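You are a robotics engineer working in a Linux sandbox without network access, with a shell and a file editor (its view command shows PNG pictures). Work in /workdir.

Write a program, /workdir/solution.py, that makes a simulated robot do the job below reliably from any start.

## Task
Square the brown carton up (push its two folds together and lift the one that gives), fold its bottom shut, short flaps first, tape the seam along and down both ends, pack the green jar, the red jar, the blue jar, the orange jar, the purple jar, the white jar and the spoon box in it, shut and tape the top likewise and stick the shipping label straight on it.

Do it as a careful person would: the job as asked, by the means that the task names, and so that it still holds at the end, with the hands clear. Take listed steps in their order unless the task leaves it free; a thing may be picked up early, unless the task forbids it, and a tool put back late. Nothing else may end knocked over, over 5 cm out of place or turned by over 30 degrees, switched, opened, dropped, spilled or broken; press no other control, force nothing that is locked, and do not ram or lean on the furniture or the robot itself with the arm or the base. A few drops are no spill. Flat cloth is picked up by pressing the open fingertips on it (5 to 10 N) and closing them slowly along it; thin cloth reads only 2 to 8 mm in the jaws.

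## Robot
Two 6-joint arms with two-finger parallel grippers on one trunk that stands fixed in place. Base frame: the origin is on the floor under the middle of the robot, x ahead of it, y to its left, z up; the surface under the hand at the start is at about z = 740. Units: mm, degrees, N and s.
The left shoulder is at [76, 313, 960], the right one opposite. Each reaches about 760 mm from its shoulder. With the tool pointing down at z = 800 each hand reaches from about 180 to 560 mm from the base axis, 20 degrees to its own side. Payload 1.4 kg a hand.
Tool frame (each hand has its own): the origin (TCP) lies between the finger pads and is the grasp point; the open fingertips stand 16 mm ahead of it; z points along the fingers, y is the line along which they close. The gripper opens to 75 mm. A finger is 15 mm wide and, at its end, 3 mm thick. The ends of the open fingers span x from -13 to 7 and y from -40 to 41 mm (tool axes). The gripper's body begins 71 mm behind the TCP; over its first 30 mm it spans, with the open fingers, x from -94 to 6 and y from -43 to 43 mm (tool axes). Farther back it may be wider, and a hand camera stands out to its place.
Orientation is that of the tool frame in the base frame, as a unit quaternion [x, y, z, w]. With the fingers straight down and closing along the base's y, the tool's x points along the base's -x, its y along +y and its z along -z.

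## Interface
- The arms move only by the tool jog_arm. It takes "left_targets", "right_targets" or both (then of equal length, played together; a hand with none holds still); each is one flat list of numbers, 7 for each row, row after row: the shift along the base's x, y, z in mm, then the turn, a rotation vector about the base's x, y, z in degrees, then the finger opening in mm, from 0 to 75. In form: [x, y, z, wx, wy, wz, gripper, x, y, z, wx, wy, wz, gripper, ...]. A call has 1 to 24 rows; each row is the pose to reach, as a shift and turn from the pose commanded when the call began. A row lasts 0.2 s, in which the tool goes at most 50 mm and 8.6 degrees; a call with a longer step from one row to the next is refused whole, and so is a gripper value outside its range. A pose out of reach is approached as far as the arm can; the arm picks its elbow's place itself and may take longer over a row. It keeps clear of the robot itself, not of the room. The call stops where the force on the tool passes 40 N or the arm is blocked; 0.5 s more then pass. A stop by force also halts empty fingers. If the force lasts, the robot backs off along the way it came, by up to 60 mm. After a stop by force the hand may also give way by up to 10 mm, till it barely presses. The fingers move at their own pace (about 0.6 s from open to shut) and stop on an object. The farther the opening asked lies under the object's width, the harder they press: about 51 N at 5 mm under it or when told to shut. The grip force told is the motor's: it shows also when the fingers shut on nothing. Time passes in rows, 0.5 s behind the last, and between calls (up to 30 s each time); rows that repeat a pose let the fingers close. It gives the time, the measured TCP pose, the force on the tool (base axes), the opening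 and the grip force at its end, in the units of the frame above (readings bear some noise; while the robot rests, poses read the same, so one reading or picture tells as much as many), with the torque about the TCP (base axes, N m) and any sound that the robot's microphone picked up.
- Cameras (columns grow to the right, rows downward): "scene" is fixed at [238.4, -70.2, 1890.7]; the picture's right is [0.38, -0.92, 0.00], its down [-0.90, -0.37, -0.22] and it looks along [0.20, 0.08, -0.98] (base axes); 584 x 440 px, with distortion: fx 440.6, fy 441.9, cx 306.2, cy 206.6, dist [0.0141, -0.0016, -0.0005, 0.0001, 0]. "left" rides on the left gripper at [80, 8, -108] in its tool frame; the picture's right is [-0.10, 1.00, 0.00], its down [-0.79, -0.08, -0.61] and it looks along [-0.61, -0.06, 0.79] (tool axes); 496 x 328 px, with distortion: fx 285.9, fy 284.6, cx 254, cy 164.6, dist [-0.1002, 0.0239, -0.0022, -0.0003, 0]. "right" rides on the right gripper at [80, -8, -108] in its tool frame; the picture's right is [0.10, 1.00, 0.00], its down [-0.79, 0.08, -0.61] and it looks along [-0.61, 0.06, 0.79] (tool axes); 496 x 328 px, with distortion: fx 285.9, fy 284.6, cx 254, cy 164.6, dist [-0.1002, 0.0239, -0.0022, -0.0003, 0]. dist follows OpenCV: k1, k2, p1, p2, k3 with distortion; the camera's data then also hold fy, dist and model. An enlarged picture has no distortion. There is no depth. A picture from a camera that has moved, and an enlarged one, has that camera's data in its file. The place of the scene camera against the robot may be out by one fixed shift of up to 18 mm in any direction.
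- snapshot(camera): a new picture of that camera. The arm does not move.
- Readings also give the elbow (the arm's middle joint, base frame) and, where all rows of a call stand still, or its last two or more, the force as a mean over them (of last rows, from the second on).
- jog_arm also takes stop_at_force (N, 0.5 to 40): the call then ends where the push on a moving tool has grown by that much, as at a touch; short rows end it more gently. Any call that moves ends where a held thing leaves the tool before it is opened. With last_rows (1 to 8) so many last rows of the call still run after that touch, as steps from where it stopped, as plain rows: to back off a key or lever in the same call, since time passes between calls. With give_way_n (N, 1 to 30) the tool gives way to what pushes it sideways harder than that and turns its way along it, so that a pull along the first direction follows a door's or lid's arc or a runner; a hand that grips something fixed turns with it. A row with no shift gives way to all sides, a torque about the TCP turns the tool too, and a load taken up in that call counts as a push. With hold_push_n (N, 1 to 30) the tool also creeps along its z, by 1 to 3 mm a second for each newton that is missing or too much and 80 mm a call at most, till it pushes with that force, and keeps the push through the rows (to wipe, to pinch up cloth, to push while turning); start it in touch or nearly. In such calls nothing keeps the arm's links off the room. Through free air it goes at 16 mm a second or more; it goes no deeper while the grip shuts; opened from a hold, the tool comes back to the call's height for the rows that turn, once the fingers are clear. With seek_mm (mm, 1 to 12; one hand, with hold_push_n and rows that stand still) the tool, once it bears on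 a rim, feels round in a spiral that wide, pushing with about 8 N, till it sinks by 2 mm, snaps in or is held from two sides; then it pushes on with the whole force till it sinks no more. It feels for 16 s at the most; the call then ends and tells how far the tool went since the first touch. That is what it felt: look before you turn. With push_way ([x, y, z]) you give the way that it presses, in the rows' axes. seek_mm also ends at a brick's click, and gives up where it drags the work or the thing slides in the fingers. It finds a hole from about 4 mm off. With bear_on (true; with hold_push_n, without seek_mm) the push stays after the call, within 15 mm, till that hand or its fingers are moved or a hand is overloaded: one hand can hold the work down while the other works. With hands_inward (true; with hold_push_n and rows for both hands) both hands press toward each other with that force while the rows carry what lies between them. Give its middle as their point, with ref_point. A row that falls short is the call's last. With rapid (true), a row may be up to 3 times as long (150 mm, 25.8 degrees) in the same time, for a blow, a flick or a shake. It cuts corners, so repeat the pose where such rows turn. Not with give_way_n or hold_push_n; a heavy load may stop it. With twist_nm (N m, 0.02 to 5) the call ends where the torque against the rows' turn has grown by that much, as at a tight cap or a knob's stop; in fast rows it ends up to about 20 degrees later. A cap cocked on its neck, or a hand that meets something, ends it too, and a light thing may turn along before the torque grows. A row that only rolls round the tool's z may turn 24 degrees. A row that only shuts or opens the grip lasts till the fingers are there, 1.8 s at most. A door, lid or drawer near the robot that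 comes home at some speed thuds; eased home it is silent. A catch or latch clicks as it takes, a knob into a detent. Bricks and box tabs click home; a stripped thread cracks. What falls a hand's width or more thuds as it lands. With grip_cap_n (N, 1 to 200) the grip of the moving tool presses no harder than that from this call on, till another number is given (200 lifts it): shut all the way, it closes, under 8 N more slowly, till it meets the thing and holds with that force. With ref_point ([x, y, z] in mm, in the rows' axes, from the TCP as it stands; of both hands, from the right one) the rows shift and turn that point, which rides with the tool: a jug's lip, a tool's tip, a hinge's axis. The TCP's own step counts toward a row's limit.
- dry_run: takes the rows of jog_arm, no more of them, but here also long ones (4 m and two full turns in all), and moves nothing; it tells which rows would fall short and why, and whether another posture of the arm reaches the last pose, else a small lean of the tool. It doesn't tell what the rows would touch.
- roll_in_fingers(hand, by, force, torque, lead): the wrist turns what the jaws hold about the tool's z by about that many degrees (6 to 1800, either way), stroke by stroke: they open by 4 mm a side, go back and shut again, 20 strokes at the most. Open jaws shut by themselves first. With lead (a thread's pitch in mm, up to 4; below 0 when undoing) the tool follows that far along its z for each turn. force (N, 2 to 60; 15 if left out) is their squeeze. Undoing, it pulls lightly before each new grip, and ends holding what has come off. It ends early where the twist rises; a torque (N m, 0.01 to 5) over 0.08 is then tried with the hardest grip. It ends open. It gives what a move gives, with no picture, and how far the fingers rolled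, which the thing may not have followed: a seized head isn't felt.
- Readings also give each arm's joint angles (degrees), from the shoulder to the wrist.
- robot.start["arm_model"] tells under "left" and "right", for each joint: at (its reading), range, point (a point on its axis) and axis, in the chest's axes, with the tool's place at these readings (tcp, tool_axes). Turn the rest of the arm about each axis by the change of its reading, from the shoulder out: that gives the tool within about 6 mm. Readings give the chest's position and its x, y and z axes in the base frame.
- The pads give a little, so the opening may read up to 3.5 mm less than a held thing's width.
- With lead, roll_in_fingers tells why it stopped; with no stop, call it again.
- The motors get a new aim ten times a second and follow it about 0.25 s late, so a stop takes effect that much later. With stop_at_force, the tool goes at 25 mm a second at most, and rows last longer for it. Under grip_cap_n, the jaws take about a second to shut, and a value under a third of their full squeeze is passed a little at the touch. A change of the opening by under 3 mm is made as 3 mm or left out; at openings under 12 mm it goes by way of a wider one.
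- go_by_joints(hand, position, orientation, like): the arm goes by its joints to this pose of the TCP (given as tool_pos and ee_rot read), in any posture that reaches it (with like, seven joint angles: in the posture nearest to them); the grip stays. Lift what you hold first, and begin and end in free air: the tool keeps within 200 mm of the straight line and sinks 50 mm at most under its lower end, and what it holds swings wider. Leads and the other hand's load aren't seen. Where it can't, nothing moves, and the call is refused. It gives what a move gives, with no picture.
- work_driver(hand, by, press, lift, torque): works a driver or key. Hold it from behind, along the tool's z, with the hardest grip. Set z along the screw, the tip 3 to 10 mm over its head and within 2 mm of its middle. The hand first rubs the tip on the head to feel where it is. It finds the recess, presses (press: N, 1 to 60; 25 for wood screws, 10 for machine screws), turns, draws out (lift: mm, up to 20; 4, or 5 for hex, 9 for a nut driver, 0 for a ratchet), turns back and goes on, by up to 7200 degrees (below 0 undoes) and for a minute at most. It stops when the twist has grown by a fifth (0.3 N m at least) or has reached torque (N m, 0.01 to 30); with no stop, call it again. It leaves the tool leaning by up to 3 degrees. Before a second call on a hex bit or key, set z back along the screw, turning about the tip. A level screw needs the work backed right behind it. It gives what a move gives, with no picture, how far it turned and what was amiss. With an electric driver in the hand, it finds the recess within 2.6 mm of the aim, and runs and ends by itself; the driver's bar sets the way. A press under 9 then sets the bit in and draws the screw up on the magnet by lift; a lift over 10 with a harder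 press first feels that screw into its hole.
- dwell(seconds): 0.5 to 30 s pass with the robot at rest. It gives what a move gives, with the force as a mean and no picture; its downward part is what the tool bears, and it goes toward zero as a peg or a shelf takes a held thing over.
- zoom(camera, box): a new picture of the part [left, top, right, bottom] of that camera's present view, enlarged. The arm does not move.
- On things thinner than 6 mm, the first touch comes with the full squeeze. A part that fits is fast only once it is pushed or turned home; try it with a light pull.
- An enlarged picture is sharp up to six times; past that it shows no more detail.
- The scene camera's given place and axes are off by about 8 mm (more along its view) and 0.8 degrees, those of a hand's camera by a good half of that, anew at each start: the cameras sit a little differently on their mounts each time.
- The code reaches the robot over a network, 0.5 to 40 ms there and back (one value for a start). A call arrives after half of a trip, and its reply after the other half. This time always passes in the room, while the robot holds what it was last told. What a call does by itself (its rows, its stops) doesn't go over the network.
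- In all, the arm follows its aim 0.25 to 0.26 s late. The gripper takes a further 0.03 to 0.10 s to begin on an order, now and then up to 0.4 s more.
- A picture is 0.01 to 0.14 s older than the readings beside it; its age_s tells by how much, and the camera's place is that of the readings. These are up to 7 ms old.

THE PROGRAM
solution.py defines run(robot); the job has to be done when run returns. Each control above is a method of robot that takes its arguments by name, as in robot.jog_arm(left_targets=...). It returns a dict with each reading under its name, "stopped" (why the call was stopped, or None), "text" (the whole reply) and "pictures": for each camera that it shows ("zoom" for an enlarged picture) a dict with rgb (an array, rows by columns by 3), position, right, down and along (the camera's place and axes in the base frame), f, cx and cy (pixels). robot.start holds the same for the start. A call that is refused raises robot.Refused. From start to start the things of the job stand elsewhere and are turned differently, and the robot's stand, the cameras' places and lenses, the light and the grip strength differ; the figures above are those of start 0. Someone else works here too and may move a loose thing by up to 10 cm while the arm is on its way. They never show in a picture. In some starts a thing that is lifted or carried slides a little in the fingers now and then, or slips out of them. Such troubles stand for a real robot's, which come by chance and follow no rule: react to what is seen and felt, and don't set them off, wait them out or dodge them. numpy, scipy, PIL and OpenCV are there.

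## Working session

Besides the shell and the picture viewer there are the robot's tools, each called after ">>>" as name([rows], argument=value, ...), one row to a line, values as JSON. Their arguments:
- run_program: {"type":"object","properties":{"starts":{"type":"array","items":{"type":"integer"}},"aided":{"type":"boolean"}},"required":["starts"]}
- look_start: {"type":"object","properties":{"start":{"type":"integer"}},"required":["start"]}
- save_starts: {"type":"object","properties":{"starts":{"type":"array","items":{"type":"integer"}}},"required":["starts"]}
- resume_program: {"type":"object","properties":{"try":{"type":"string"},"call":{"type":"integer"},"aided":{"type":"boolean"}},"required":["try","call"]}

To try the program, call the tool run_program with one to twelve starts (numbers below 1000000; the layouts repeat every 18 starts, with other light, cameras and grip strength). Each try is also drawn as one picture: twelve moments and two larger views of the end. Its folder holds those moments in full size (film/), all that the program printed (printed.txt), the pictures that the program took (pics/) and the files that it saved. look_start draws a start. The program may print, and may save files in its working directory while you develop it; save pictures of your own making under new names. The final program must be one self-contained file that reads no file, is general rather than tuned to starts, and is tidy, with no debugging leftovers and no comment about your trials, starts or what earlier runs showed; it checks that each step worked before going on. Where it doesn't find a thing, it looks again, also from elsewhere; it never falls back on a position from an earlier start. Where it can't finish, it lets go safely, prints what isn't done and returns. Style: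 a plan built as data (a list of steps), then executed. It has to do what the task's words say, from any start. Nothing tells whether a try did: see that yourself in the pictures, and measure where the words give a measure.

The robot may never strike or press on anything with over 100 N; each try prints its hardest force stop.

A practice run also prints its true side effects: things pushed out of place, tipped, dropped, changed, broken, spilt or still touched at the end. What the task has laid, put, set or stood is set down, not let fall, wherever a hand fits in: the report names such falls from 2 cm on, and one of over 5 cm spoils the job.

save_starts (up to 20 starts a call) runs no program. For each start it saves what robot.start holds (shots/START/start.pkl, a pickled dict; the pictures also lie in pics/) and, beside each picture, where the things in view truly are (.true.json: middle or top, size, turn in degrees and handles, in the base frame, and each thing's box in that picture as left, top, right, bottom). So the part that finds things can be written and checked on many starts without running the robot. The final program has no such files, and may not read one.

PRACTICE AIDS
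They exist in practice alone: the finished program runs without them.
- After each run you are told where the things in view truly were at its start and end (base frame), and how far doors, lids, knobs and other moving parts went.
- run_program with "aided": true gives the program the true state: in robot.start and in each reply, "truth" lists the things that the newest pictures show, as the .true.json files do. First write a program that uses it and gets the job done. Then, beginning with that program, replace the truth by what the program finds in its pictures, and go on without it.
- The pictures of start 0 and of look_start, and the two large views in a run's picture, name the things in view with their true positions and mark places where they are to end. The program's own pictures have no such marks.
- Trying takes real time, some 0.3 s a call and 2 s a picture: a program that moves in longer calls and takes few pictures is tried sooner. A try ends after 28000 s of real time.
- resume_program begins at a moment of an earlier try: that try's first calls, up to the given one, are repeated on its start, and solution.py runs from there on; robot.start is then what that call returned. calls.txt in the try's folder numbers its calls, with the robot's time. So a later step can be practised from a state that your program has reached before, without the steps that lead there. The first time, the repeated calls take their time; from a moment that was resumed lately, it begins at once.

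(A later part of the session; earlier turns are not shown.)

```bash
cd /workdir; cat src/b_arm.py src/d_carton.py src/e_sight.py src/f_calibrate.py
```

```text
# ---------------------------------------------------------------------------------------------
# The arms: kinematics and shape
# ---------------------------------------------------------------------------------------------

HANDS = ('left', 'right')
OTHER = {'left': 'right', 'right': 'left'}
SIDE = {'left': -1, 'right': 1}
BASE = {hand: vec(60, -300 * side, 960) for hand, side in SIDE.items()}
JOINT_LOW = vec(-148, -88, 2, -88, 2, -118)
JOINT_HIGH = vec(173, 118, 175, 88, 178, 118)
STIFFNESS = vec(300, 330, 250, 12, 12, 10) * 1000
UPPER_ARM, FOREARM, WRIST, WRIST_TO_TCP = 264, vec(-60, 0, 245), 74, vec(44, 0, 166.3)
LINK_WEIGHTS = ((1, 14.4, (0, 0, 132)), (2, 9.6, (-30, 0, 122)), (3, 4.6, (0, 0, 37)),
                (4, 3.9, (0, 0, 20)), (5, 6.9, (5, 0, 80)))
FLEX_PER_NM = vec(0, 0.05, 0.02, 0.3, 0.3, 0)
PLAY = vec(0, 0.1, 0, 0.1, 0.1, 0.2)
TIP = 16
FINGER_PROFILE = ((1.5, 3, -6), (12, 5.6, -15), (23, 8, -25), (36, 12.5, -36), (48, 17, -47),
                  (60, 21, -66), (71, 24, -93))


def joint_axes(hand):
    side = SIDE[hand]
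    return np.array([side * Z, Y, Y, Y, side * X, side * Z])


def link_frames(hand, joints):
    """The frames of the six links, each with its origin on its joint."""
    angles = np.moveaxis(joints - vec(0, 0, 0, 0, 90, 0), -1, 0)
    offsets = (BASE[hand], 20 * X, UPPER_ARM * Z, FOREARM, WRIST * Z, 0 * Z)
    frames, frame = [], np.eye(4)
    for offset, axis, angle in zip(offsets, joint_axes(hand), angles):
        frame = frame @ shift(offset) @ rot(axis, angle)
        frames.append(frame)
    return frames


def forward(hand, joints):
    return link_frames(hand, joints)[5] @ shift(WRIST_TO_TCP)


def inverse(hand, pose):
    """The joint angles for a pose; the elbow angle is negative where it is too far away."""
    wrist = at(pose, -WRIST_TO_TCP) - BASE[hand]
    swing = atan2(wrist[..., 1], wrist[..., 0])
    local = rot(Z, -swing) @ pose
    lean = np.degrees(np.arcsin(np.clip(-local[..., 1, 2], -1, 1)))
    slope = wrap(atan2(local[..., 0, 2], local[..., 2, 2]) - 120) + 120
    roll = heading(rot(X, -lean) @ rot(Y, -slope) @ local)
    out = np.hypot(wrist[..., 0], wrist[..., 1]) - 20 - WRIST * sin(slope)
    up = wrist[..., 2] - WRIST * cos(slope)
    lower, crank = norm(FOREARM), atan2(-FOREARM[0], FOREARM[2])
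    cosine = (out ** 2 + up ** 2 - UPPER_ARM ** 2 - lower ** 2) / (2 * UPPER_ARM * lower)
    bend = np.degrees(np.arccos(np.clip(cosine, -1, 1)))
    shoulder = atan2(out, up) - atan2(lower * sin(bend), UPPER_ARM + lower * cos(bend))
    elbow = np.where(cosine < 1, bend + crank, -100 * cosine)
    side = SIDE[hand]
    return vec(side * swing, shoulder, elbow, slope - shoulder - elbow, 90 + side * lean, side * roll)


def joint_room(joints):
    """Degrees left before the nearest joint limit; a nearly straight elbow counts as one."""
    room = np.minimum(joints - JOINT_LOW, JOINT_HIGH - joints)
    return np.minimum(room.min(-1), (joints[..., 2] - 22) / 2)


def joint_torques(hand, frames, point, force, link=5):
    """What a force at a point of this link does to each joint, in N mm."""
    torques = [(along(frame, axis) * np.cross(point - place(frame), force)).sum(-1) * (n <= link)
               for n, (frame, axis) in enumerate(zip(frames, joint_axes(hand)))]
    return vec(*torques)


def flex(hand, joints):
    """How far the arm's own weight bends the joints beyond their readings."""
    frames = link_frames(hand, joints)
    torque = sum(joint_torques(hand, frames, at(frames[link], middle), -weight * Z, link)
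                 for link, weight, middle in LINK_WEIGHTS) / 1000
    return FLEX_PER_NM * torque + PLAY * np.tanh(torque / 0.1)


def finger_shape():
    """Balls that fill one finger, its inner face at y = 0; the first two are its tip."""
    return np.array([(x, thick / 2, TIP - depth, thick / 2)
                     for depth, thick, back in FINGER_PROFILE
                     for x in np.linspace(7 - thick / 2, back + thick / 2, 2 + int(depth ** 0.5 / 2.4))])


def finger_edges():
    """Points along the four edges of one finger."""
    depths, thick, back = np.array(FINGER_PROFILE).T
    return np.array([(x, y, TIP - depth) for depth in range(0, 72, 4)
                     for x in (7, np.interp(depth, depths, back)) for y in (0, np.interp(depth, depths, thick))])


FINGER, FINGER_EDGES = finger_shape(), finger_edges()
HAND_BODY = np.array(
    [(x, y, -80, 14) for x in (-81, -56, -31, -6) for y in (-29, 0, 29)]
    + [(x, y, z, 2) for x in (-93, 6) for y in (-41, 41) for z in (-72, -90)]
    + [(-44, 0, z, 29) for z in (-110, -145, -180)] + [(-85, 0, -104, 14)]
    + [(x, 0, -127, 8) for x in (0, 20, 40, 60)] + [(90, 0, -125, 24)], float)
LINK_SHAPES = {1: np.array([(0, 0, z, 42) for z in (90, 180, 264)], float),
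               2: np.array([(-60, 0, z, 42) for z in (10, 70, 130, 190, 245)], float),
               3: np.array([(-40, 0, 30, 38), (-65, 0, 74, 40)], float)}


def finger_balls(opening, first=0):
    """Both fingers in the tool frame, from ball number `first` on."""
    one = FINGER[first:] + np.asarray(opening, float)[..., None, None] * vec(0, 0.5, 0, 0)
    return np.concatenate([one, one * vec(1, -1, 1, 1)], -2)


def body_balls(hand, joints):
    """The arm and the hand without its fingers."""
    frames = link_frames(hand, joints)
    parts = [carried(frames[link], shape) for link, shape in LINK_SHAPES.items()]
    return np.concatenate(parts + [carried(frames[5] @ shift(WRIST_TO_TCP), HAND_BODY)], -2)


def arm_balls(hand, pose, opening):
    fingers = carried(pose, finger_balls(opening))
    return np.concatenate([body_balls(hand, inverse(hand, pose)), fingers], -2)


# ---------------------------------------------------------------------------------------------
# The carton's shape
# ---------------------------------------------------------------------------------------------

LONG, SHORT, CARD, FLAP = 220, 150, 3.5, 75
LONG_WALL, SHORT_WALL = 91, 84
HALF_FLAT = LONG_WALL / 2 + FLAP
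FLAT_HEIGHT, FLAT_ANGLE, OVERFOLD = 12.5, 2, 134
CREASE_TORQUE = 1.55
SHORT_FLAPS, LONG_FLAPS = (0, 2), (1, 3)
UPRIGHT, SHUT = (0, 0, 0, 0), (90, 90, 90, 90)


def right_fold(angle):
    """The rising fold of a sleeve that lies on a long wall, whose middle is the origin."""
    return vec(0, -LONG / 2 - SHORT * cos(angle), CARD + SHORT * sin(angle))


def sleeve_solids(base, angle):
    """The four sides, flaps included, of a lying sleeve that is opened by this angle."""
    low, top = base @ shift(0, -LONG / 2, CARD), base @ shift(right_fold(angle))
    across = shift(0, LONG, 0)
    return [block(low, (-HALF_FLAT, 0, -CARD), (HALF_FLAT, LONG, 0)),
            block(top, (-HALF_FLAT, 0, 0), (HALF_FLAT, LONG, CARD)),
            block(low @ rot(X, -angle), (-HALF_FLAT, -SHORT, -CARD), (HALF_FLAT, 0, 0)),
            block(low @ across @ rot(X, -angle), (-HALF_FLAT, -SHORT, 0), (HALF_FLAT, 0, CARD))]


def hinge(box, side):
    """The frame of an upper flap's crease: x along it, y inward, z along the unfolded flap.

    A box's frame lies in its middle, x along the seam, z up; side 0 is the one at +x.
    """
    out, up = (SHORT, LONG_WALL) if side in LONG_FLAPS else (LONG, SHORT_WALL)
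    return box @ rot(Z, 90 * side) @ shift(out / 2, 0, up / 2) @ rot(Z, 90)


def flap_solid(box, side, angle):
    half = (LONG if side in LONG_FLAPS else SHORT) / 2 - CARD
    return block(hinge(box, side) @ rot(X, -np.asarray(angle)), (-half, -CARD, 0), (half, 0, FLAP))


def wall_solid(box, side):
    half, height = (LONG / 2, LONG_WALL) if side in LONG_FLAPS else (SHORT / 2, SHORT_WALL)
    return block(hinge(box, side), (-half, -CARD, -height), (half, 0, 0))


def box_solids(box, upper=UPRIGHT, lower=UPRIGHT):
    return ([flap_solid(box, side, upper[side]) for side in range(4)]
            + [wall_solid(box, side) for side in range(4)]
            + [flap_solid(box @ rot(X, 180), side, lower[side]) for side in range(4)])


def extent(flaps):
    """How far one end of the box, with its flaps at these angles, reaches from the middle."""
    return LONG_WALL / 2 + max(CARD, FLAP * cos(flaps[1]), FLAP * cos(flaps[3]))


def box_outline(above, below):
    """Points, as balls, all over a box that reaches this far above and below its middle."""
    grid = choices(x=np.linspace(-1, 1, 7), y=np.linspace(-1, 1, 5), z=np.linspace(-1, 1, 7))
    points = np.hstack(grid)
    x, y, z = points[(np.abs(points) == 1).any(-1)].T
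    return vec(x * (LONG / 2 + CARD), y * (SHORT / 2 + CARD), (above - below + z * (above + below)) / 2, 0)


# ---------------------------------------------------------------------------------------------
# Seeing with the hand cameras
# ---------------------------------------------------------------------------------------------

GRIPPER_PLATE = np.hstack(choices(x=(-94, 7), y=(-70, 70), z=(-67, -80)))


def camera_pose(picture):
    pose = shift(picture['position'])
    pose[:3, :3] = Rotation.from_matrix(np.transpose([picture[axis] for axis in ('right', 'down', 'along')])).as_matrix()
    return pose


def corners(solid):
    """Points (..., n, 3) whose hull is the solid."""
    around = np.arange(11, 360, 22.5 if solid.rounding else 90).repeat(2)
    outward = vec(cos(around), sin(around), np.resize([1, -1], len(around)))
    rounding = solid.rounding * (X + Y)
    return at(solid.pose[..., None, :, :], np.sign(outward) * (solid.half - rounding) + outward * rounding)


def paint(canvas, pixels, ink):
    cv2.fillConvexPoly(canvas, cv2.convexHull(np.int32(pixels * 16)), ink, shift=4)


def grown(mask, radius):
    return cv2.dilate(mask, cv2.getStructuringElement(cv2.MORPH_ELLIPSE, (2 * radius + 1,) * 2))


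class View:
    """One picture of a hand's camera, freed of distortion, and where it was taken from."""

    def __init__(self, arm, picture, other_arm):
        self.hand, self.joints, self.reading = arm.hand, arm.joints, camera_pose(picture)
        self.focus, self.centre = vec(picture['f'], picture['fy']), vec(picture['cx'], picture['cy'])
        lens = np.vstack([np.c_[np.diag(self.focus), self.centre], Z])
        rgb = np.asarray(picture['rgb'], 'uint8')
        pixels, _ = cv2.initUndistortRectifyMap(lens, np.array(picture['dist'], float), None, lens,
                                                rgb.shape[1::-1], cv2.CV_32FC2)
        self.rgb = cv2.remap(rgb, pixels, None, cv2.INTER_CUBIC, borderMode=cv2.BORDER_REPLICATE)
        self.pose = self.reading
        finger = FINGER_EDGES * vec(1, 1.3, 1) + arm.width / 2 * Y
        hidden = self.covered(at(arm.reading, part) for part in (finger, finger * vec(1, -1, 1), GRIPPER_PLATE))
        self.pose = self.corrected(arm.errors)
        other_arm = other_arm[at(inv(self.pose), other_arm[:, :3])[:, 2] > 40]
        hidden |= self.covered(corners(Solid(shift(ball[:3]), ball[3] + 6)) for ball in other_arm)
        self.clear = np.float32(1 - grown(hidden, 11))

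    def corrected(self, errors):
        """The camera's true pose, given the errors of its arm."""
        return (true_pose(self.hand, self.joints, errors) @ inv(forward(self.hand, self.joints))
                @ self.reading @ twist(errors[..., CAMERA]))

    def project(self, points):
        """The pixels (column, row) of points; those behind the camera land far outside the picture."""
        local = (points - place(self.pose)) @ self.pose[:3, :3]
        flat = local[..., :2] / np.maximum(local[..., 2:], np.abs(local[..., :2]).max(-1, keepdims=True) / 20)
        return flat * self.focus + self.centre

    def sample(self, image, points):
        """The values of an image of this view at a grid (rows, columns, 3) of points; 0 out of sight."""
        return cv2.remap(image, self.project(points).astype('float32'), None, cv2.INTER_LINEAR)

    def covered(self, hulls):
        """1 where the picture shows the hull of any of these sets of points."""
        mask = np.zeros(self.rgb.shape[:2], 'uint8')
        for points in hulls:
            if (at(inv(self.pose), points)[:, 2] > 0).any():
                paint(mask, self.project(points), 1)
        return mask

    def tints(self):
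        """Each pixel's tint: the logarithms of red to green, green to blue and brightness, less the table's."""
        red, green, blue = np.log(cv2.GaussianBlur(np.float32(self.rgb), (0, 0), 0.7) + 4).transpose(2, 0, 1)
        tints = np.dstack([red - green, green - blue, (red + green + blue) / 12])
        pixels, table = tints[::4, ::4][self.clear[::4, ::4] > 0], np.zeros(3)
        for reach in (0.14, 0.1, 0.1):
            apart = norm(pixels[:, :2] - table[:2])
            grey = pixels[apart <= max(reach, apart.min())]
            table = np.median(grey[grey[:, 2] >= np.percentile(grey[:, 2], 85) - 0.12], 0)
        return np.float32(tints - table)


def plane_grid(frame, half_x, half_y, step):
    """A grid of points on a frame's x-y plane, laid out as seen from above with x upward."""
    x, y = np.arange(half_x, -half_x - 1e-6, -step), np.arange(half_y, -half_y - 1e-6, -step)
    return at(frame, vec(x[:, None], y, 0))


def camera_ways(cell, hand, targets, distances):
    """Tool poses that show one of the targets above the fingertips, their merits and their slopes."""
    c = choices(target=range(len(targets)), distance=distances, azimuth=range(-120, 121, 20),
                slope=(30, 42, 54, 66, 78), roll=range(-90, 91, 30))
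    targets = np.asarray(targets, float)[c.target.astype(int)]
    cameras = (shift(targets) @ rot(Z, c.azimuth) @ rot(Y, c.slope - 90) @ shift(0, 0, c.distance)
               @ rot(Z, 90 + c.roll) @ rot(X, 180 - 13))
    poses = cameras @ inv(cell.arms[hand].mount)
    joint, free = cell.room(hand, poses, 75)
    shoulder_loaded = flex(hand, inverse(hand, poses[:, 0]))[:, 1] > PLAY[1] + 0.05
    good = (joint > 6) & (free > 25) & shoulder_loaded
    for part in portions(np.flatnonzero(good), 100):
        good[part] = gap_between(arm_balls(hand, poses[part, 0], 75), cell.arms[OTHER[hand]].balls()) > 40
    return poses[good, 0], cameras[good, 0], c.slope[good, 0]


def take_view(cell, hand, pose=None):
    if pose is not None:
        cell.travel(hand, pose, 75)
    cell.call('dwell', seconds=0.5)
    picture = cell.call('snapshot', camera=hand)['pictures'][hand]
    return View(cell.arms[hand], picture, cell.arms[OTHER[hand]].balls())


def take_views(cell, hand, poses):
    """Views from all these poses, the nearest first."""
    arm, poses, views = cell.arms[hand], list(poses), []
    while poses:
        poses.sort(key=lambda pose: -np.abs(arm.joints_for(pose) - arm.joints).max())
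        views.append(take_view(cell, hand, poses.pop()))
    return views


def in_sight(arm, cameras, points):
    """How well (0 to 1) each of the points lies inside the free part of the picture from each camera pose."""
    inside = cv2.distanceTransform(np.pad(np.uint8(arm.sight.clear), 1), cv2.DIST_L2, 3)
    return arm.sight.sample(np.minimum(inside / 20, 1), at(arm.sight.pose @ inv(cameras)[:, None], points))


def scan(cell, hand, points, count):
    """Views that between them show all the points from high above."""
    poses, cameras, _ = camera_ways(cell, hand, points[::len(points) // 20], (320, 420))
    lines = place(cameras)[:, None] - points
    worth = in_sight(cell.arms[hand], cameras, points) * unit(lines)[..., 2] ** 4 * np.minimum(1, 400 / norm(lines)) ** 2
    picks = []
    for _ in range(count):
        picks.append(np.exp(-3 * (worth + worth[picks].sum(0))).sum(-1).argmin())
    return take_views(cell, hand, poses[picks])


def look(cell, hand, points, distance, name=None, unlike=()):
    """A steep view of the points, past everything but the named thing, from another side than the views `unlike`."""
    arm, target = cell.arms[hand], (points.min(0) + points.max(0)) / 2
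    poses, cameras, slopes = camera_ways(cell, hand, [target], distance * vec(1, 1.15, 1.35, 1.6, 1.9))
    expect(len(poses), f'the {hand} camera cannot get there')
    lines = place(cameras) - target
    sight = np.pad(target + lines[:, None] * np.linspace(0.1, 0.9, 17)[:, None], ((0, 0), (0, 0), (0, 1)))
    free = np.minimum(gap(sight, cell.solids('table', name)), gap_between(sight, cell.arms[OTHER[hand]].balls()) / 3)
    costs = (2 * norm(lines) / distance - slopes / 30 - np.minimum(free, 25) / 8
             - 8 * in_sight(arm, cameras, points).mean(-1) + np.abs(arm.joints_for(poses) - arm.joints).max(-1) / 80)
    for view in unlike:
        costs += np.maximum(0, 3 - 5 * norm(unit(lines) - unit(place(view.pose) - target)))
    return take_view(cell, hand, poses[costs.argmin()])




# ---------------------------------------------------------------------------------------------
# Finding the errors of both arms' readings, from many views of the carton and the board
# ---------------------------------------------------------------------------------------------

LIKELY_ERRORS = vec(0.6, 0.4, 0.6, 2, 2, 2.5, 3, 3, 6, 0.3, 0.3, 0.3, 9, 3, 1.5, 0.3, 0.45, 0)
LIKELY_WOBBLE = vec(0.1, 0, 0, 0, 0, 0, 0.35, 0.35, 0.35, 0.07, 0.07, 0.07)
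WOBBLY = np.flatnonzero(LIKELY_WOBBLE)
FOCUS, TOUCH_POINT = 286, vec(-4.5, 0, TIP)
TOUCH_LEVEL = TABLE - 0.6


def plane_features(view, grid):
    """The SIFT features of a view that is rectified onto a plane: pixels, descriptions and places."""
    image = view.sample(cv2.cvtColor(view.rgb, cv2.COLOR_RGB2GRAY), grid)
    mask = cv2.erode((view.sample(view.clear, grid) > 0.99).astype('uint8'), np.ones((9, 9)))
    sift = cv2.SIFT_create(500, contrastThreshold=0.01, enable_precise_upscale=True)
    marks, descriptions = sift.detectAndCompute(image, mask)
    spots = np.reshape([mark.pt for mark in marks], (-1, 2))
    points = grid[0, 0] + spots @ [grid[0, 1] - grid[0, 0], grid[1, 0] - grid[0, 0]]
    return spots, descriptions, points


def plane_tracks(views, grid):
    """Points of a plane that show in several views: for each sighting its view, its point's number and place."""
    features = [plane_features(view, grid) for view in views]
    firsts = np.cumsum([0] + [len(spots) for spots, _, _ in features])
    links = [(0, 0)]
    for i, j in itertools.combinations(np.flatnonzero(np.diff(firsts) > 10), 2):
        pairs = np.array([(a.queryIdx, a.trainIdx) for a, b in cv2.BFMatcher().knnMatch(features[i][1], features[j][1], 2)
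                          if a.distance < 0.8 * b.distance], int).reshape(-1, 2)
        pairs = pairs[norm(features[i][0][pairs[:, 0]] - features[j][0][pairs[:, 1]]) < 140]
        if len(pairs) >= 10:
            _, agree = cv2.findHomography(features[i][0][pairs[:, 0]], features[j][0][pairs[:, 1]], cv2.RANSAC, 1.3)
            if agree is not None and agree.sum() >= 10:
                links += list(pairs[agree.ravel() > 0] + firsts[[i, j]])
    graph = sparse.coo_matrix((np.ones(len(links)), np.transpose(links)), (firsts[-1] + 1,) * 2)
    point = sparse.csgraph.connected_components(graph, directed=False)[1][:-1]
    view = np.repeat(np.arange(len(views)), np.diff(firsts))
    _, twin, repeats = np.unique(point * len(views) + view, return_inverse=True, return_counts=True)
    good = repeats[twin] == 1
    good &= np.bincount(point, good)[point] >= 3
    return view[good], point[good], np.vstack([points for _, _, points in features])[good]


def blocks(values, columns):
    """A sparse matrix with one of these blocks in each row of blocks."""
    return sparse.bsr_matrix((values, columns, np.arange(len(values) + 1)))


Sightings = namedtuple('Sightings', 'view point ray places plane')


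def match_up(views, grids):
    """The sightings of points on several planes, with the points' rough places and planes."""
    tracks = [plane_tracks(views, grid) for grid in grids]
    view, point, places = (np.concatenate(parts) for parts in zip(*tracks))
    plane = np.repeat(np.arange(len(grids)), [len(track[0]) for track in tracks])
    _, first, point = np.unique(point * len(grids) + plane, return_index=True, return_inverse=True)
    rays = unit(at(inv(np.array([one.pose for one in views]))[view], places))
    return Sightings(view, point, rays, places[first], plane[first])


def adjust(views, sightings, on_carton=0, touches=()):
    """Bundle adjustment: the arms' errors that bring the rays together, the points, and the misses in pixels.

    The points `on_carton` are known to lie on the flat carton, and at the readings `touches`
    (hand, joints) the fingertips were on the table.
    """
    view, point, rays, points, _ = sightings
    size = len(USUAL_ERRORS)
    likely = np.r_[np.tile(LIKELY_ERRORS, 2), np.tile(LIKELY_WOBBLE[WOBBLY], len(views))]
    numbers, nudges = np.zeros(len(likely)), np.vstack([0 * likely, 0.01 * np.eye(len(likely))])
    for tolerance in np.maximum(0.5, 40 * 0.6 ** np.arange(13)):
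        left, right, *wobbles = np.split((numbers + nudges) * likely, np.r_[size, 2 * size:len(likely):len(WOBBLY)], 1)
        errors = {'left': USUAL_ERRORS + left, 'right': USUAL_ERRORS + right}
        cameras, *nudged = np.stack([one.corrected(errors[one.hand] + wobble @ np.eye(size)[WOBBLY])
                                     for one, wobble in zip(views, wobbles)], 1)
        effects = np.array([np.c_[place(poses - cameras), np.radians(turn_between(cameras, poses))].ravel()
                            for poses in nudged]).T[:6 * view.max() + 6] / 0.01
        heights = np.reshape([at(true_pose(hand, joints, errors[hand]), TOUCH_POINT)[:, 2] - TOUCH_LEVEL
                              for hand, joints in touches], (-1, len(nudges))) / 0.4
        by_touch = (heights[:, 1:] - heights[:, :1]) / 0.01

        ways, lines = along(cameras[view], rays), points[point] - place(cameras)[view]
        misses = FOCUS * (unit(lines) - ways)
        weights = 2.5 / np.hypot(1, norm(misses) / tolerance)[:, None, None]
        by_shift = FOCUS * (np.eye(3) - ways[:, :, None] * ways[:, None]) / norm(lines)[:, None, None]
        by_camera = blocks(weights * np.concatenate([-by_shift, FOCUS * np.cross(np.eye(3), ways[:, None])], 2), view)
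        by_point, weighted = blocks(weights * by_shift, point), (weights[:, 0] * misses).ravel()
        above = points[:, 2] - TABLE - FLAT_HEIGHT
        firm = 0.3 * on_carton / (1 + (above / tolerance / 2) ** 2)
        spread = blocks(np.linalg.inv((by_point.T @ by_point).data + firm[:, None, None] * np.diag(Z) + 1e-6 * np.eye(3)),
                        np.arange(len(points)))
        pull, link = by_point.T @ weighted + np.outer(firm * above, Z).ravel(), by_camera.T @ by_point

        curvature = effects.T @ (by_camera.T @ by_camera - link @ spread @ link.T).toarray() @ effects
        slope = effects.T @ (by_camera.T @ weighted - link @ (spread @ pull))
        step = -np.linalg.solve(curvature + by_touch.T @ by_touch + np.eye(len(likely)),
                                slope + by_touch.T @ heights[:, 0] + numbers)
        numbers = numbers + step
        points = points - (spread @ (pull + link.T @ (effects @ step))).reshape(-1, 3)
    return {hand: errors[hand][0] for hand in HANDS}, points, norm(misses)


def varied_views(cell, hand, targets, count):
    """Views of the targets in postures that differ as much as they can."""
    arm = cell.arms[hand]
    poses = camera_ways(cell, hand, targets, (250, 320, 400, 500))[0]
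    joints = arm.joints_for(poses) * vec(1, 1, 1, 1, 1, 0.6)
    poses, joints = (part[joint_room(arm.joints_for(poses)) > 10] for part in (poses, joints))
    picks = [norm(joints - joints.mean(0)).argmin()]
    while len(picks) < count:
        picks.append(norm(joints[:, None] - joints[picks]).min(1).argmax())
    return take_views(cell, hand, poses[picks])
```

```bash
cd /workdir; cat src/g_find.py src/h_survey.py
```

```text
# ---------------------------------------------------------------------------------------------
# Finding things: their outlines are laid over the patches of their colour
# ---------------------------------------------------------------------------------------------

TINTS = {'card': (0.18, 0.25, -0.115), 'slate': (-0.08, -0.11, -0.23), 'yellow': (0.14, 0.86, -0.08),
         'green': (-0.55, 0.53, -0.18), 'red': (1.0, 0.05, -0.2), 'blue': (-0.47, -0.48, -0.165),
         'orange': (0.57, 0.7, -0.135), 'purple': (0.36, -0.63, -0.15)}


def likeness(tints, colour):
    """From 1 where a tint is of this colour to -1 where it is of another."""
    if colour == 'white':
        return np.clip(np.minimum(2 - norm(tints[..., :2]) / 0.07, 2 + tints[..., 2] / 0.04), -1, 1)
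    wanted = np.float32(TINTS[colour])
    if colour == 'card':
        tints = np.maximum(tints, np.float32([-9, -9, -0.15]))
    strength = tints @ wanted / (wanted @ wanted)
    aside = norm(tints - strength[..., None] * wanted) / norm(wanted)
    return np.clip(4 * np.min([strength - 0.5, 2.1 - strength, 0.5 * strength + 0.1 - aside], 0), -1, 1)


class Outline:
    """Lays the outline of a thing over views. Its shape maps numbers to solids, and to others that hide them."""

    def __init__(self, views, colour, shape, masks):
        self.views, self.shape = views, shape
        self.likeness = [likeness(view.tints(), colour) * view.clear * (1 - grown(view.covered(map(corners, masks)), 3))
                         for view in views]

    def sums(self, numbers):
        """For each row of numbers, the sum of the likeness within the outline."""
        solids, hiding = self.shape(*np.transpose(numbers))
        hulls = [np.broadcast_to(points, (len(numbers), *points.shape[-2:])) for points in map(corners, solids + hiding)]
        totals = np.zeros(len(numbers))
        for view, image in zip(self.views, self.likeness):
            canvas = np.zeros(image.shape, 'uint8')
            for row, parts in enumerate(zip(*map(view.project, hulls))):
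                for number, pixels in enumerate(parts):
                    paint(canvas, pixels, int(number < len(solids)))
                left, top, width, height = cv2.boundingRect(canvas)
                window = np.s_[top:top + height, left:left + width]
                totals[row] += np.einsum('ij,ij', image[window], canvas[window])
                canvas[window] = 0
        return totals

    def fit(self, starts, steps, firmness=0):
        """The numbers that cover the most of the colour, and how much that is.

        The search begins at the best of the `starts`; `firmness` holds each number toward 0.
        """
        def worth(numbers):
            return self.sums(numbers) - (firmness * numbers ** 2).sum(-1)

        numbers, steps = starts[worth(starts).argmax()], np.diag(steps)
        for scale in 0.5 ** np.arange(7):
            for _ in range(10):
                here, *around = worth(numbers + scale * np.vstack([0 * numbers, steps, -steps]))
                more, less = np.split(np.array(around), 2)
                if max(around) <= here:
                    break
                moves = np.where(more > less, 1, -1) * (np.maximum(more, less) > here)
                moves = np.array([moves, moves * (np.maximum(more, less) == max(around))])
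                tries = numbers + scale * moves @ steps
                numbers = tries[worth(tries).argmax()]
        return numbers, worth(numbers[None])[0]

    def agreement(self, numbers):
        """The share of the outline along which the colour does end."""
        steps = []
        for view, likeness in zip(self.views, self.likeness):
            shown, hiding = (view.covered(map(corners, solids)) for solids in self.shape(*numbers))
            inside, seen = shown & ~hiding, np.float32(likeness != 0)
            (near, near_weight), (far, far_weight) = (
                [cv2.blur(image * side, (11, 11))[grown(inside, 1) > inside] for image in (likeness, seen)]
                for side in (inside, 1 - inside))
            both = np.minimum(near_weight, far_weight) > 0.3
            steps += list(near[both] / near_weight[both] - far[both] / far_weight[both])
        return (np.array(steps) > 0.45).sum() / (len(steps) + 10)


def moved(pose, x, y, yaw):
    """A pose shifted over the table and turned about the upright through its origin."""
    return shift(place(pose) + vec(x, y, 0)) @ rot(Z, yaw) @ shift(-place(pose)) @ pose


def around(reach, step, yaws=(0,), more=0):
    """Starts for a search: shifts up to this far, turns, and `more` numbers that begin at 0."""
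    shifts = np.arange(-(reach // step), reach // step + 1) * step
    return np.pad(np.hstack(choices(x=shifts, y=shifts, yaw=yaws)), ((0, 0), (0, more)))


LID_RADIUS = 22


def lid_maps(views, grid, step):
    """For a level grid: how round an edge runs about each point at a lid's radius, and the tint within."""
    span = np.arange(-(26 // step), 26 // step + 1) * step
    offsets = span + 1j * span[:, None]
    ring = np.exp(-((np.abs(offsets) - LID_RADIUS) / max(1, step)) ** 2 + 2j * np.angle(offsets))
    ring, disc = ring / np.abs(ring).sum(), np.float32(np.abs(offsets) < 15)
    rounds, tints, weights = 0, 0, 1e-6
    for view in views:
        image, seen = view.sample(view.tints() * np.float32([1, 1, 4]), grid), view.sample(view.clear, grid) > 0.99
        down, right = np.gradient(image, step, axis=(0, 1))
        edges = ((right + 1j * down) ** 2).sum(-1)
        edges = seen * edges / (np.abs(edges) + 0.02 ** 2)
        weight = cv2.filter2D(np.float32(seen), -1, np.abs(ring)) ** 4 * unit(place(view.pose) - grid)[..., 2] ** 4
        rounds = rounds + weight * (cv2.filter2D(edges.real, -1, ring.real) + cv2.filter2D(edges.imag, -1, ring.imag))
        tints = tints + weight[..., None] * cv2.filter2D(image, -1, disc / disc.sum()) * vec(1, 1, 0.25)
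        weights = weights + weight
    return rounds / np.maximum(weights, 0.2), tints / weights[..., None]


Found = namedtuple('Found', 'pose sure more worth', defaults=((), 0))


def outline_search(cell, name, colour, shape, yaws, angles=()):
    """A search for a thing near a pose. Its shape may take angles too, which are near the given ones."""
    def search(views, near, reach=110):
        outline = Outline(views, colour,
                          lambda x, y, yaw, *more: shape(moved(near, x, y, yaw), *map(np.add, more, angles)),
                          cell.solids('table', 'board', 'clutter', 'unknown', name))
        numbers, worth = outline.fit(around(reach, 22, yaws, len(angles)), [12, 12, 6] + [8] * len(angles),
                                     np.array([0, 0, 0] + [0.15] * len(angles)))
        print(f'<{name} {outline.agreement(numbers):.2f}>', end='')  #dbg
        return Found(moved(near, *numbers[:3]), outline.agreement(numbers) > 0.8, numbers[3:] + angles, worth)
    return search


def lid_scores(cell, name, rounds, tints, grid):
    """How much each point of the grid looks like the middle of this jar's lid."""
    return np.minimum(rounds, rounds * likeness(tints, name.split()[0])) * (cell.inside_table(grid) > -30)


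def item_search(cell, name):
    if name == SPOON_BOX:
        return outline_search(cell, name, 'yellow', lambda pose: (item_solids(name, pose), []), range(-90, 90, 30))

    def search(views, near, reach=125):
        grid = plane_grid(shift(place(near) + JAR_HEIGHT * Z), reach, reach, 1)
        scores = lid_scores(cell, name, *lid_maps(views, grid, 1), grid)
        return Found(shift(grid.reshape(-1, 3)[scores.argmax()] - JAR_HEIGHT * Z), scores.max() > 0.62)
    return search


def locate(cell, name, search, guess, hands, distance):
    """Looks for a thing where it should be, again from other sides, and then round about."""
    guesses = [moved(guess, x, y, 0) for x, y in ((0, 0), (0, 0), (130, 0), (0, -130), (-130, 0), (0, 130))]
    earlier = []
    for _ in range(8):
        near, views = guesses.pop(0), []
        for hand in hands:
            views.append(look(cell, hand, at(near @ inv(guess), cell.points(name)), distance, name, unlike=views + earlier))
            if hands.count(hand) == 1 or len(views) == len(hands):
                cell.go_home(hand)
        found, earlier = search(views, near), views
        if found.sure and norm(place(found.pose) - place(near)) < distance / 5:
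            return found
        guesses = [found.pose] * bool(found.sure) + guesses or [guess]
    raise Trouble(f'the {name} is not to be seen')


def sleeve_search(cell, angle):
    return outline_search(cell, 'carton', 'card', lambda base, opened: (sleeve_solids(base, opened if angle > 10 else angle), []),
                          (-24, -12, 0, 12, 24), [angle])


def find_sleeve(cell):
    """Finds the lying sleeve, and how far it stands open."""
    def search(views, near):
        return max((sleeve_search(cell, angle)(views, near) for angle in angles), key=lambda found: found.worth)

    angles = (FLAT_ANGLE, 35, 60, 90) if cell.opened > FLAT_ANGLE else (FLAT_ANGLE,)
    found = locate(cell, 'carton', search, cell.sleeve, HANDS, 400)
    cell.set_sleeve(found.pose, found.more[0])


def box_search(cell):
    def shape(box, *upper):
        return [*box_solids(box, upper, cell.lower), Solid(box, vec(LONG, SHORT, SHORT_WALL) / 2)], []
    return outline_search(cell, 'carton', 'card', shape, (-24, -12, 0, 12, 24), cell.upper)


def find_box(cell):
    """Finds the box, and the angles of those upper flaps that show in its outline."""
    found = locate(cell, 'carton', box_search(cell), cell.box, HANDS, 400)
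    cell.set_box(found.pose)
    return found.more


def gun_search(cell):
    def red_parts(gun):
        return [block(gun, (-58, -9.5, -13), (70, 9.5, 13)), drum(gun @ shift(128.7, 27.5, 24.5), 36, 1)], []
    return outline_search(cell, 'gun', 'red', red_parts, range(-30, 31, 15))


def find_gun(cell):
    cell.set_gun(locate(cell, 'gun', gun_search(cell), cell.gun, ['right'] * 2, 320).pose)


def label_search(cell):
    def feeder_round_label(label):
        return [block(label, (-24, -57, -LABEL_LEVEL), (84, 57, -1))], [label_solid(label)]
    return outline_search(cell, 'feeder', 'slate', feeder_round_label, range(-30, 31, 15))


def find_label(cell):
    cell.set_label(locate(cell, 'feeder', label_search(cell), cell.label, ['right'] * 2, 250).pose)


def find_item(cell, name):
    cell.set_item(name, locate(cell, name, item_search(cell, name), cell.items[name], ['left'], 260).pose)


# ---------------------------------------------------------------------------------------------
# Getting to know the table
# ---------------------------------------------------------------------------------------------

BOARD_LEAN, BOARD_SIZE, HIGHEST_THING = 57, vec(300, 420), 80
# Where to look first, from the middle of the flat carton.
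BOARD_GUESS, GUN_GUESS, LABEL_GUESS = vec(265, 0, 0), vec(-50, -275, 0), vec(80, -430, 0)


def board_solid(foot, spare=0):
    """The leaning instruction board and the room behind it, from the middle of its foot."""
    half = BOARD_SIZE[1] / 2 + 5 + 10 * spare
    return block(foot @ rot(Y, -BOARD_LEAN), (0, -half, -250), (BOARD_SIZE[0] + spare, half, spare))


def flat_middle(cell):
    return at(cell.sleeve, -SHORT / 2 * Y)


def fit_flat(cell, views, reach):
    found = sleeve_search(cell, FLAT_ANGLE)(views, cell.sleeve, reach)
    cell.set_sleeve(found.pose, FLAT_ANGLE)
    return found.sure


def correct(cell, views, errors):
    for hand, arm in cell.arms.items():
        arm.errors = errors[hand]
        arm.aim = true_pose(hand, inverse(hand, arm.command), arm.errors)
    for view in views:
        view.pose = view.corrected(errors[view.hand])


def fit_board(foot, points):
    """The middle of the board's foot, from points of its print."""
    def local(numbers):
        return at(inv(moved(foot, numbers[0], 0, numbers[1]) @ rot(Y, -BOARD_LEAN)), points)

    numbers = vec(0, 0)
    for scale in (30, 8, 2):
        numbers = least_squares(lambda numbers: local(numbers)[:, 2], numbers, loss='cauchy', f_scale=scale).x
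    up, across, off = local(numbers).T
    across = np.sort(across[(np.abs(off) < 3) & (up > 25)])
    expect(len(across) > 30, 'the board is not to be seen')
    return moved(foot, numbers[0], 0, numbers[1]) @ shift(0, across[[1, -2]].mean(), 0)


def calibrate(cell):
    """Finds the flat carton and the board, and with their help the errors of the arms' readings."""
    cell.things['unknown'] = [block(np.eye(4), (150, -1500, 700), (1500, 1500, TABLE + HIGHEST_THING + 10))]
    cell.things['board'] = [board_solid(on_table(520, 0), 50)]
    cell.go_home('right', 'left')
    views = []
    for hand in HANDS:
        views += [look(cell, hand, vec(x, -SIDE[hand] * y, TABLE)[None], 450, 'unknown') for x, y in ((450, 150), (350, 0))]
        cell.go_home(hand)
    cell.sleeve = on_table(390, 85)
    fit_flat(cell, views, 200)
    foot = shift(flat_middle(cell) + BOARD_GUESS)
    cell.things['board'] = [board_solid(foot, 55)]
    board = foot @ rot(Y, -BOARD_LEAN) @ shift(BOARD_SIZE[0] / 2, 0, 0)
    for hand in HANDS:
        views += varied_views(cell, hand, [at(cell.sleeve, (10, -135, FLAT_HEIGHT))], 7)
        views += varied_views(cell, hand, at(board, vec(-30, vec(-90, 90), 0)), 6)
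        cell.go_home(hand)
    sightings = match_up(views, [plane_grid(cell.sleeve @ shift(0, -SHORT / 2, FLAT_HEIGHT), 160, 230, 0.8),
                                 plane_grid(board, 200, 300, 0.8)])
    errors, points, misses = adjust(views, sightings)
    expect(len(points) > 100 and np.median(misses) < 0.5, 'the pictures do not agree with each other')
    correct(cell, views, errors)
    fit_flat(cell, views[:11], 66)
    cell.things['board'] = [board_solid(fit_board(foot, points[sightings.plane == 1]))]
    x, y, _ = at(inv(cell.sleeve), points).T
    on_carton = (sightings.plane == 0) & (np.abs(x) < LONG_WALL / 2) & (np.abs(y + SHORT) < LONG / 2)
    cell.views, cell.sightings, cell.on_carton = views, sightings, on_carton
    settle(cell)


def settle(cell, touches=()):
    """Works out the arms' errors from all that is known, and with them the carton's and the board's places."""
    errors, points, _ = adjust(cell.views, cell.sightings, cell.on_carton, touches)
    correct(cell, cell.views, errors)
    expect(fit_flat(cell, cell.views[:11], 22), 'the flat carton is not to be seen')
    cell.flat = cell.sleeve
    cell.board = fit_board(shift(flat_middle(cell) + BOARD_GUESS), points[cell.sightings.plane == 1])
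    cell.things['board'] = [board_solid(cell.board)]


def map_clutter(cell, views):
    """Blocks round whatever else stands on the goods' side of the table."""
    grid = plane_grid(shift(flat_middle(cell) + vec(120, 440, 55)), 260, 300, 5)
    odd = seen = 0
    for view in views:
        free = view.clear * (1 - grown(view.covered(map(corners, cell.solids('table', 'unknown'))), 4))
        weight = view.sample(free, grid) * unit(place(view.pose) - grid)[..., 2] ** 4
        odd, seen = odd + weight * (norm(view.sample(view.tints(), grid)[..., :2]) > 0.15), seen + weight
    patches, count = ndimage.label(ndimage.binary_opening(odd > 0.6 * seen + 0.05, iterations=2))
    boxes = [cv2.minAreaRect(np.float32(grid[patches == number + 1, :2])) for number in range(count)]
    return [block(on_table(*middle, yaw), (-long / 2 - 5, -wide / 2 - 5, 0), (long / 2 + 5, wide / 2 + 5, HIGHEST_THING - 8))
            for middle, (long, wide), yaw in boxes if long * wide > 3000]


def footing(cell, names):
    """The corners of the part of the table that these things span."""
    points = np.vstack([cell.points(name) for name in names])[:, :2]
    return np.array([points.min(0), points.max(0)])


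def survey(cell):
    """Finds the tape gun, the label, the goods and what else stands near them."""
    middle = flat_middle(cell)
    cell.set_gun(shift(middle + GUN_GUESS + GUN_LEVEL * Z))
    find_gun(cell)
    cell.set_label(shift(middle + LABEL_GUESS + LABEL_LEVEL * Z))
    find_label(cell)
    cell.gun_home = cell.gun
    near, right = footing(cell, ['carton'])[0]
    cell.table = np.array([(near, right), (place(cell.board)[0] + 120, middle[1] + 540)])
    region = on_table(*cell.table.mean(0))
    points = plane_grid(region, *np.diff(cell.table, axis=0)[0] / 2, 30).reshape(-1, 3)
    bare = gap(np.c_[points, 0 * points[:, 0]][:, None], cell.solids('table', 'unknown')) > 15
    views = scan(cell, 'left', points[bare] + JAR_HEIGHT * Z, 8)
    cell.go_home('left')
    grid = plane_grid(region @ shift(0, 0, JAR_HEIGHT), 320, 400, 2)
    rounds, tints = lid_maps(cell.views + views, grid, 2)
    for name in ITEMS[:-1]:
        scores = lid_scores(cell, name, rounds, tints, grid)
        print(name, round(scores.max(), 2), end=' ')  #dbg
        cell.set_item(name, shift(grid.reshape(-1, 3)[scores.argmax()] - JAR_HEIGHT * Z))
        if scores.max() < 0.5:
            find_item(cell, name)
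    found = item_search(cell, SPOON_BOX)(views, region, 330)
    cell.set_item(SPOON_BOX, found.pose)
    if not found.sure:
        find_item(cell, SPOON_BOX)
    cell.things['clutter'] = map_clutter(cell, views)
    cell.table = footing(cell, ('carton', 'feeder', *ITEMS))
    del cell.things['unknown']


def touch_table(cell, hand, wish):
    """Presses the fingertips lightly on a bare spot near the wished one, and tells the joints' readings there."""
    c = choices(x=range(200, 620, 20), y=range(-500, 501, 20))
    spots = on_table(c.x, c.y, atan2(c.y - BASE[hand][1], c.x - BASE[hand][0]))
    costs = np.where(cell.inside_table(place(spots)) > -10, norm(place(spots) - wish) / 150, np.inf)
    above, near = cell.choose(hand, spots @ shift(0, 0, vec(70, 5)) @ DOWN @ shift(-TOUCH_POINT), 0, costs).way
    cell.travel(hand, above, 0)
    cell.move(speed=15, hold=1, **{hand: Aim(near)})
    friction = max(0, -cell.felt(hand)[2])
    print('friction', round(friction, 1), end=' ')  #dbg
    expect(cell.press(hand, -Z, friction + 5, most=20) < 20, 'the fingertips did not meet the table')
    joints = cell.arms[hand].joints
    print('touch', hand, at(cell.arms[hand].pose, TOUCH_POINT))  #dbg
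    cell.move(speed=20, **{hand: Aim(above)})
    return hand, joints


def feel_table(cell):
    """Touches the table near and far with each hand, which settles the heights of the fingertips."""
    touches = []
    for hand in HANDS:
        touches += [touch_table(cell, hand, flat_middle(cell) + vec(x, -SIDE[hand] * y, 0))
                    for x, y in ((-110, 220), (150, 130))]
        cell.go_home(hand)
    settle(cell, touches)
    print('after', [at(true_pose(h, j, cell.arms[h].errors), TOUCH_POINT)[2].round(1) for h, j in touches])  #dbg
```

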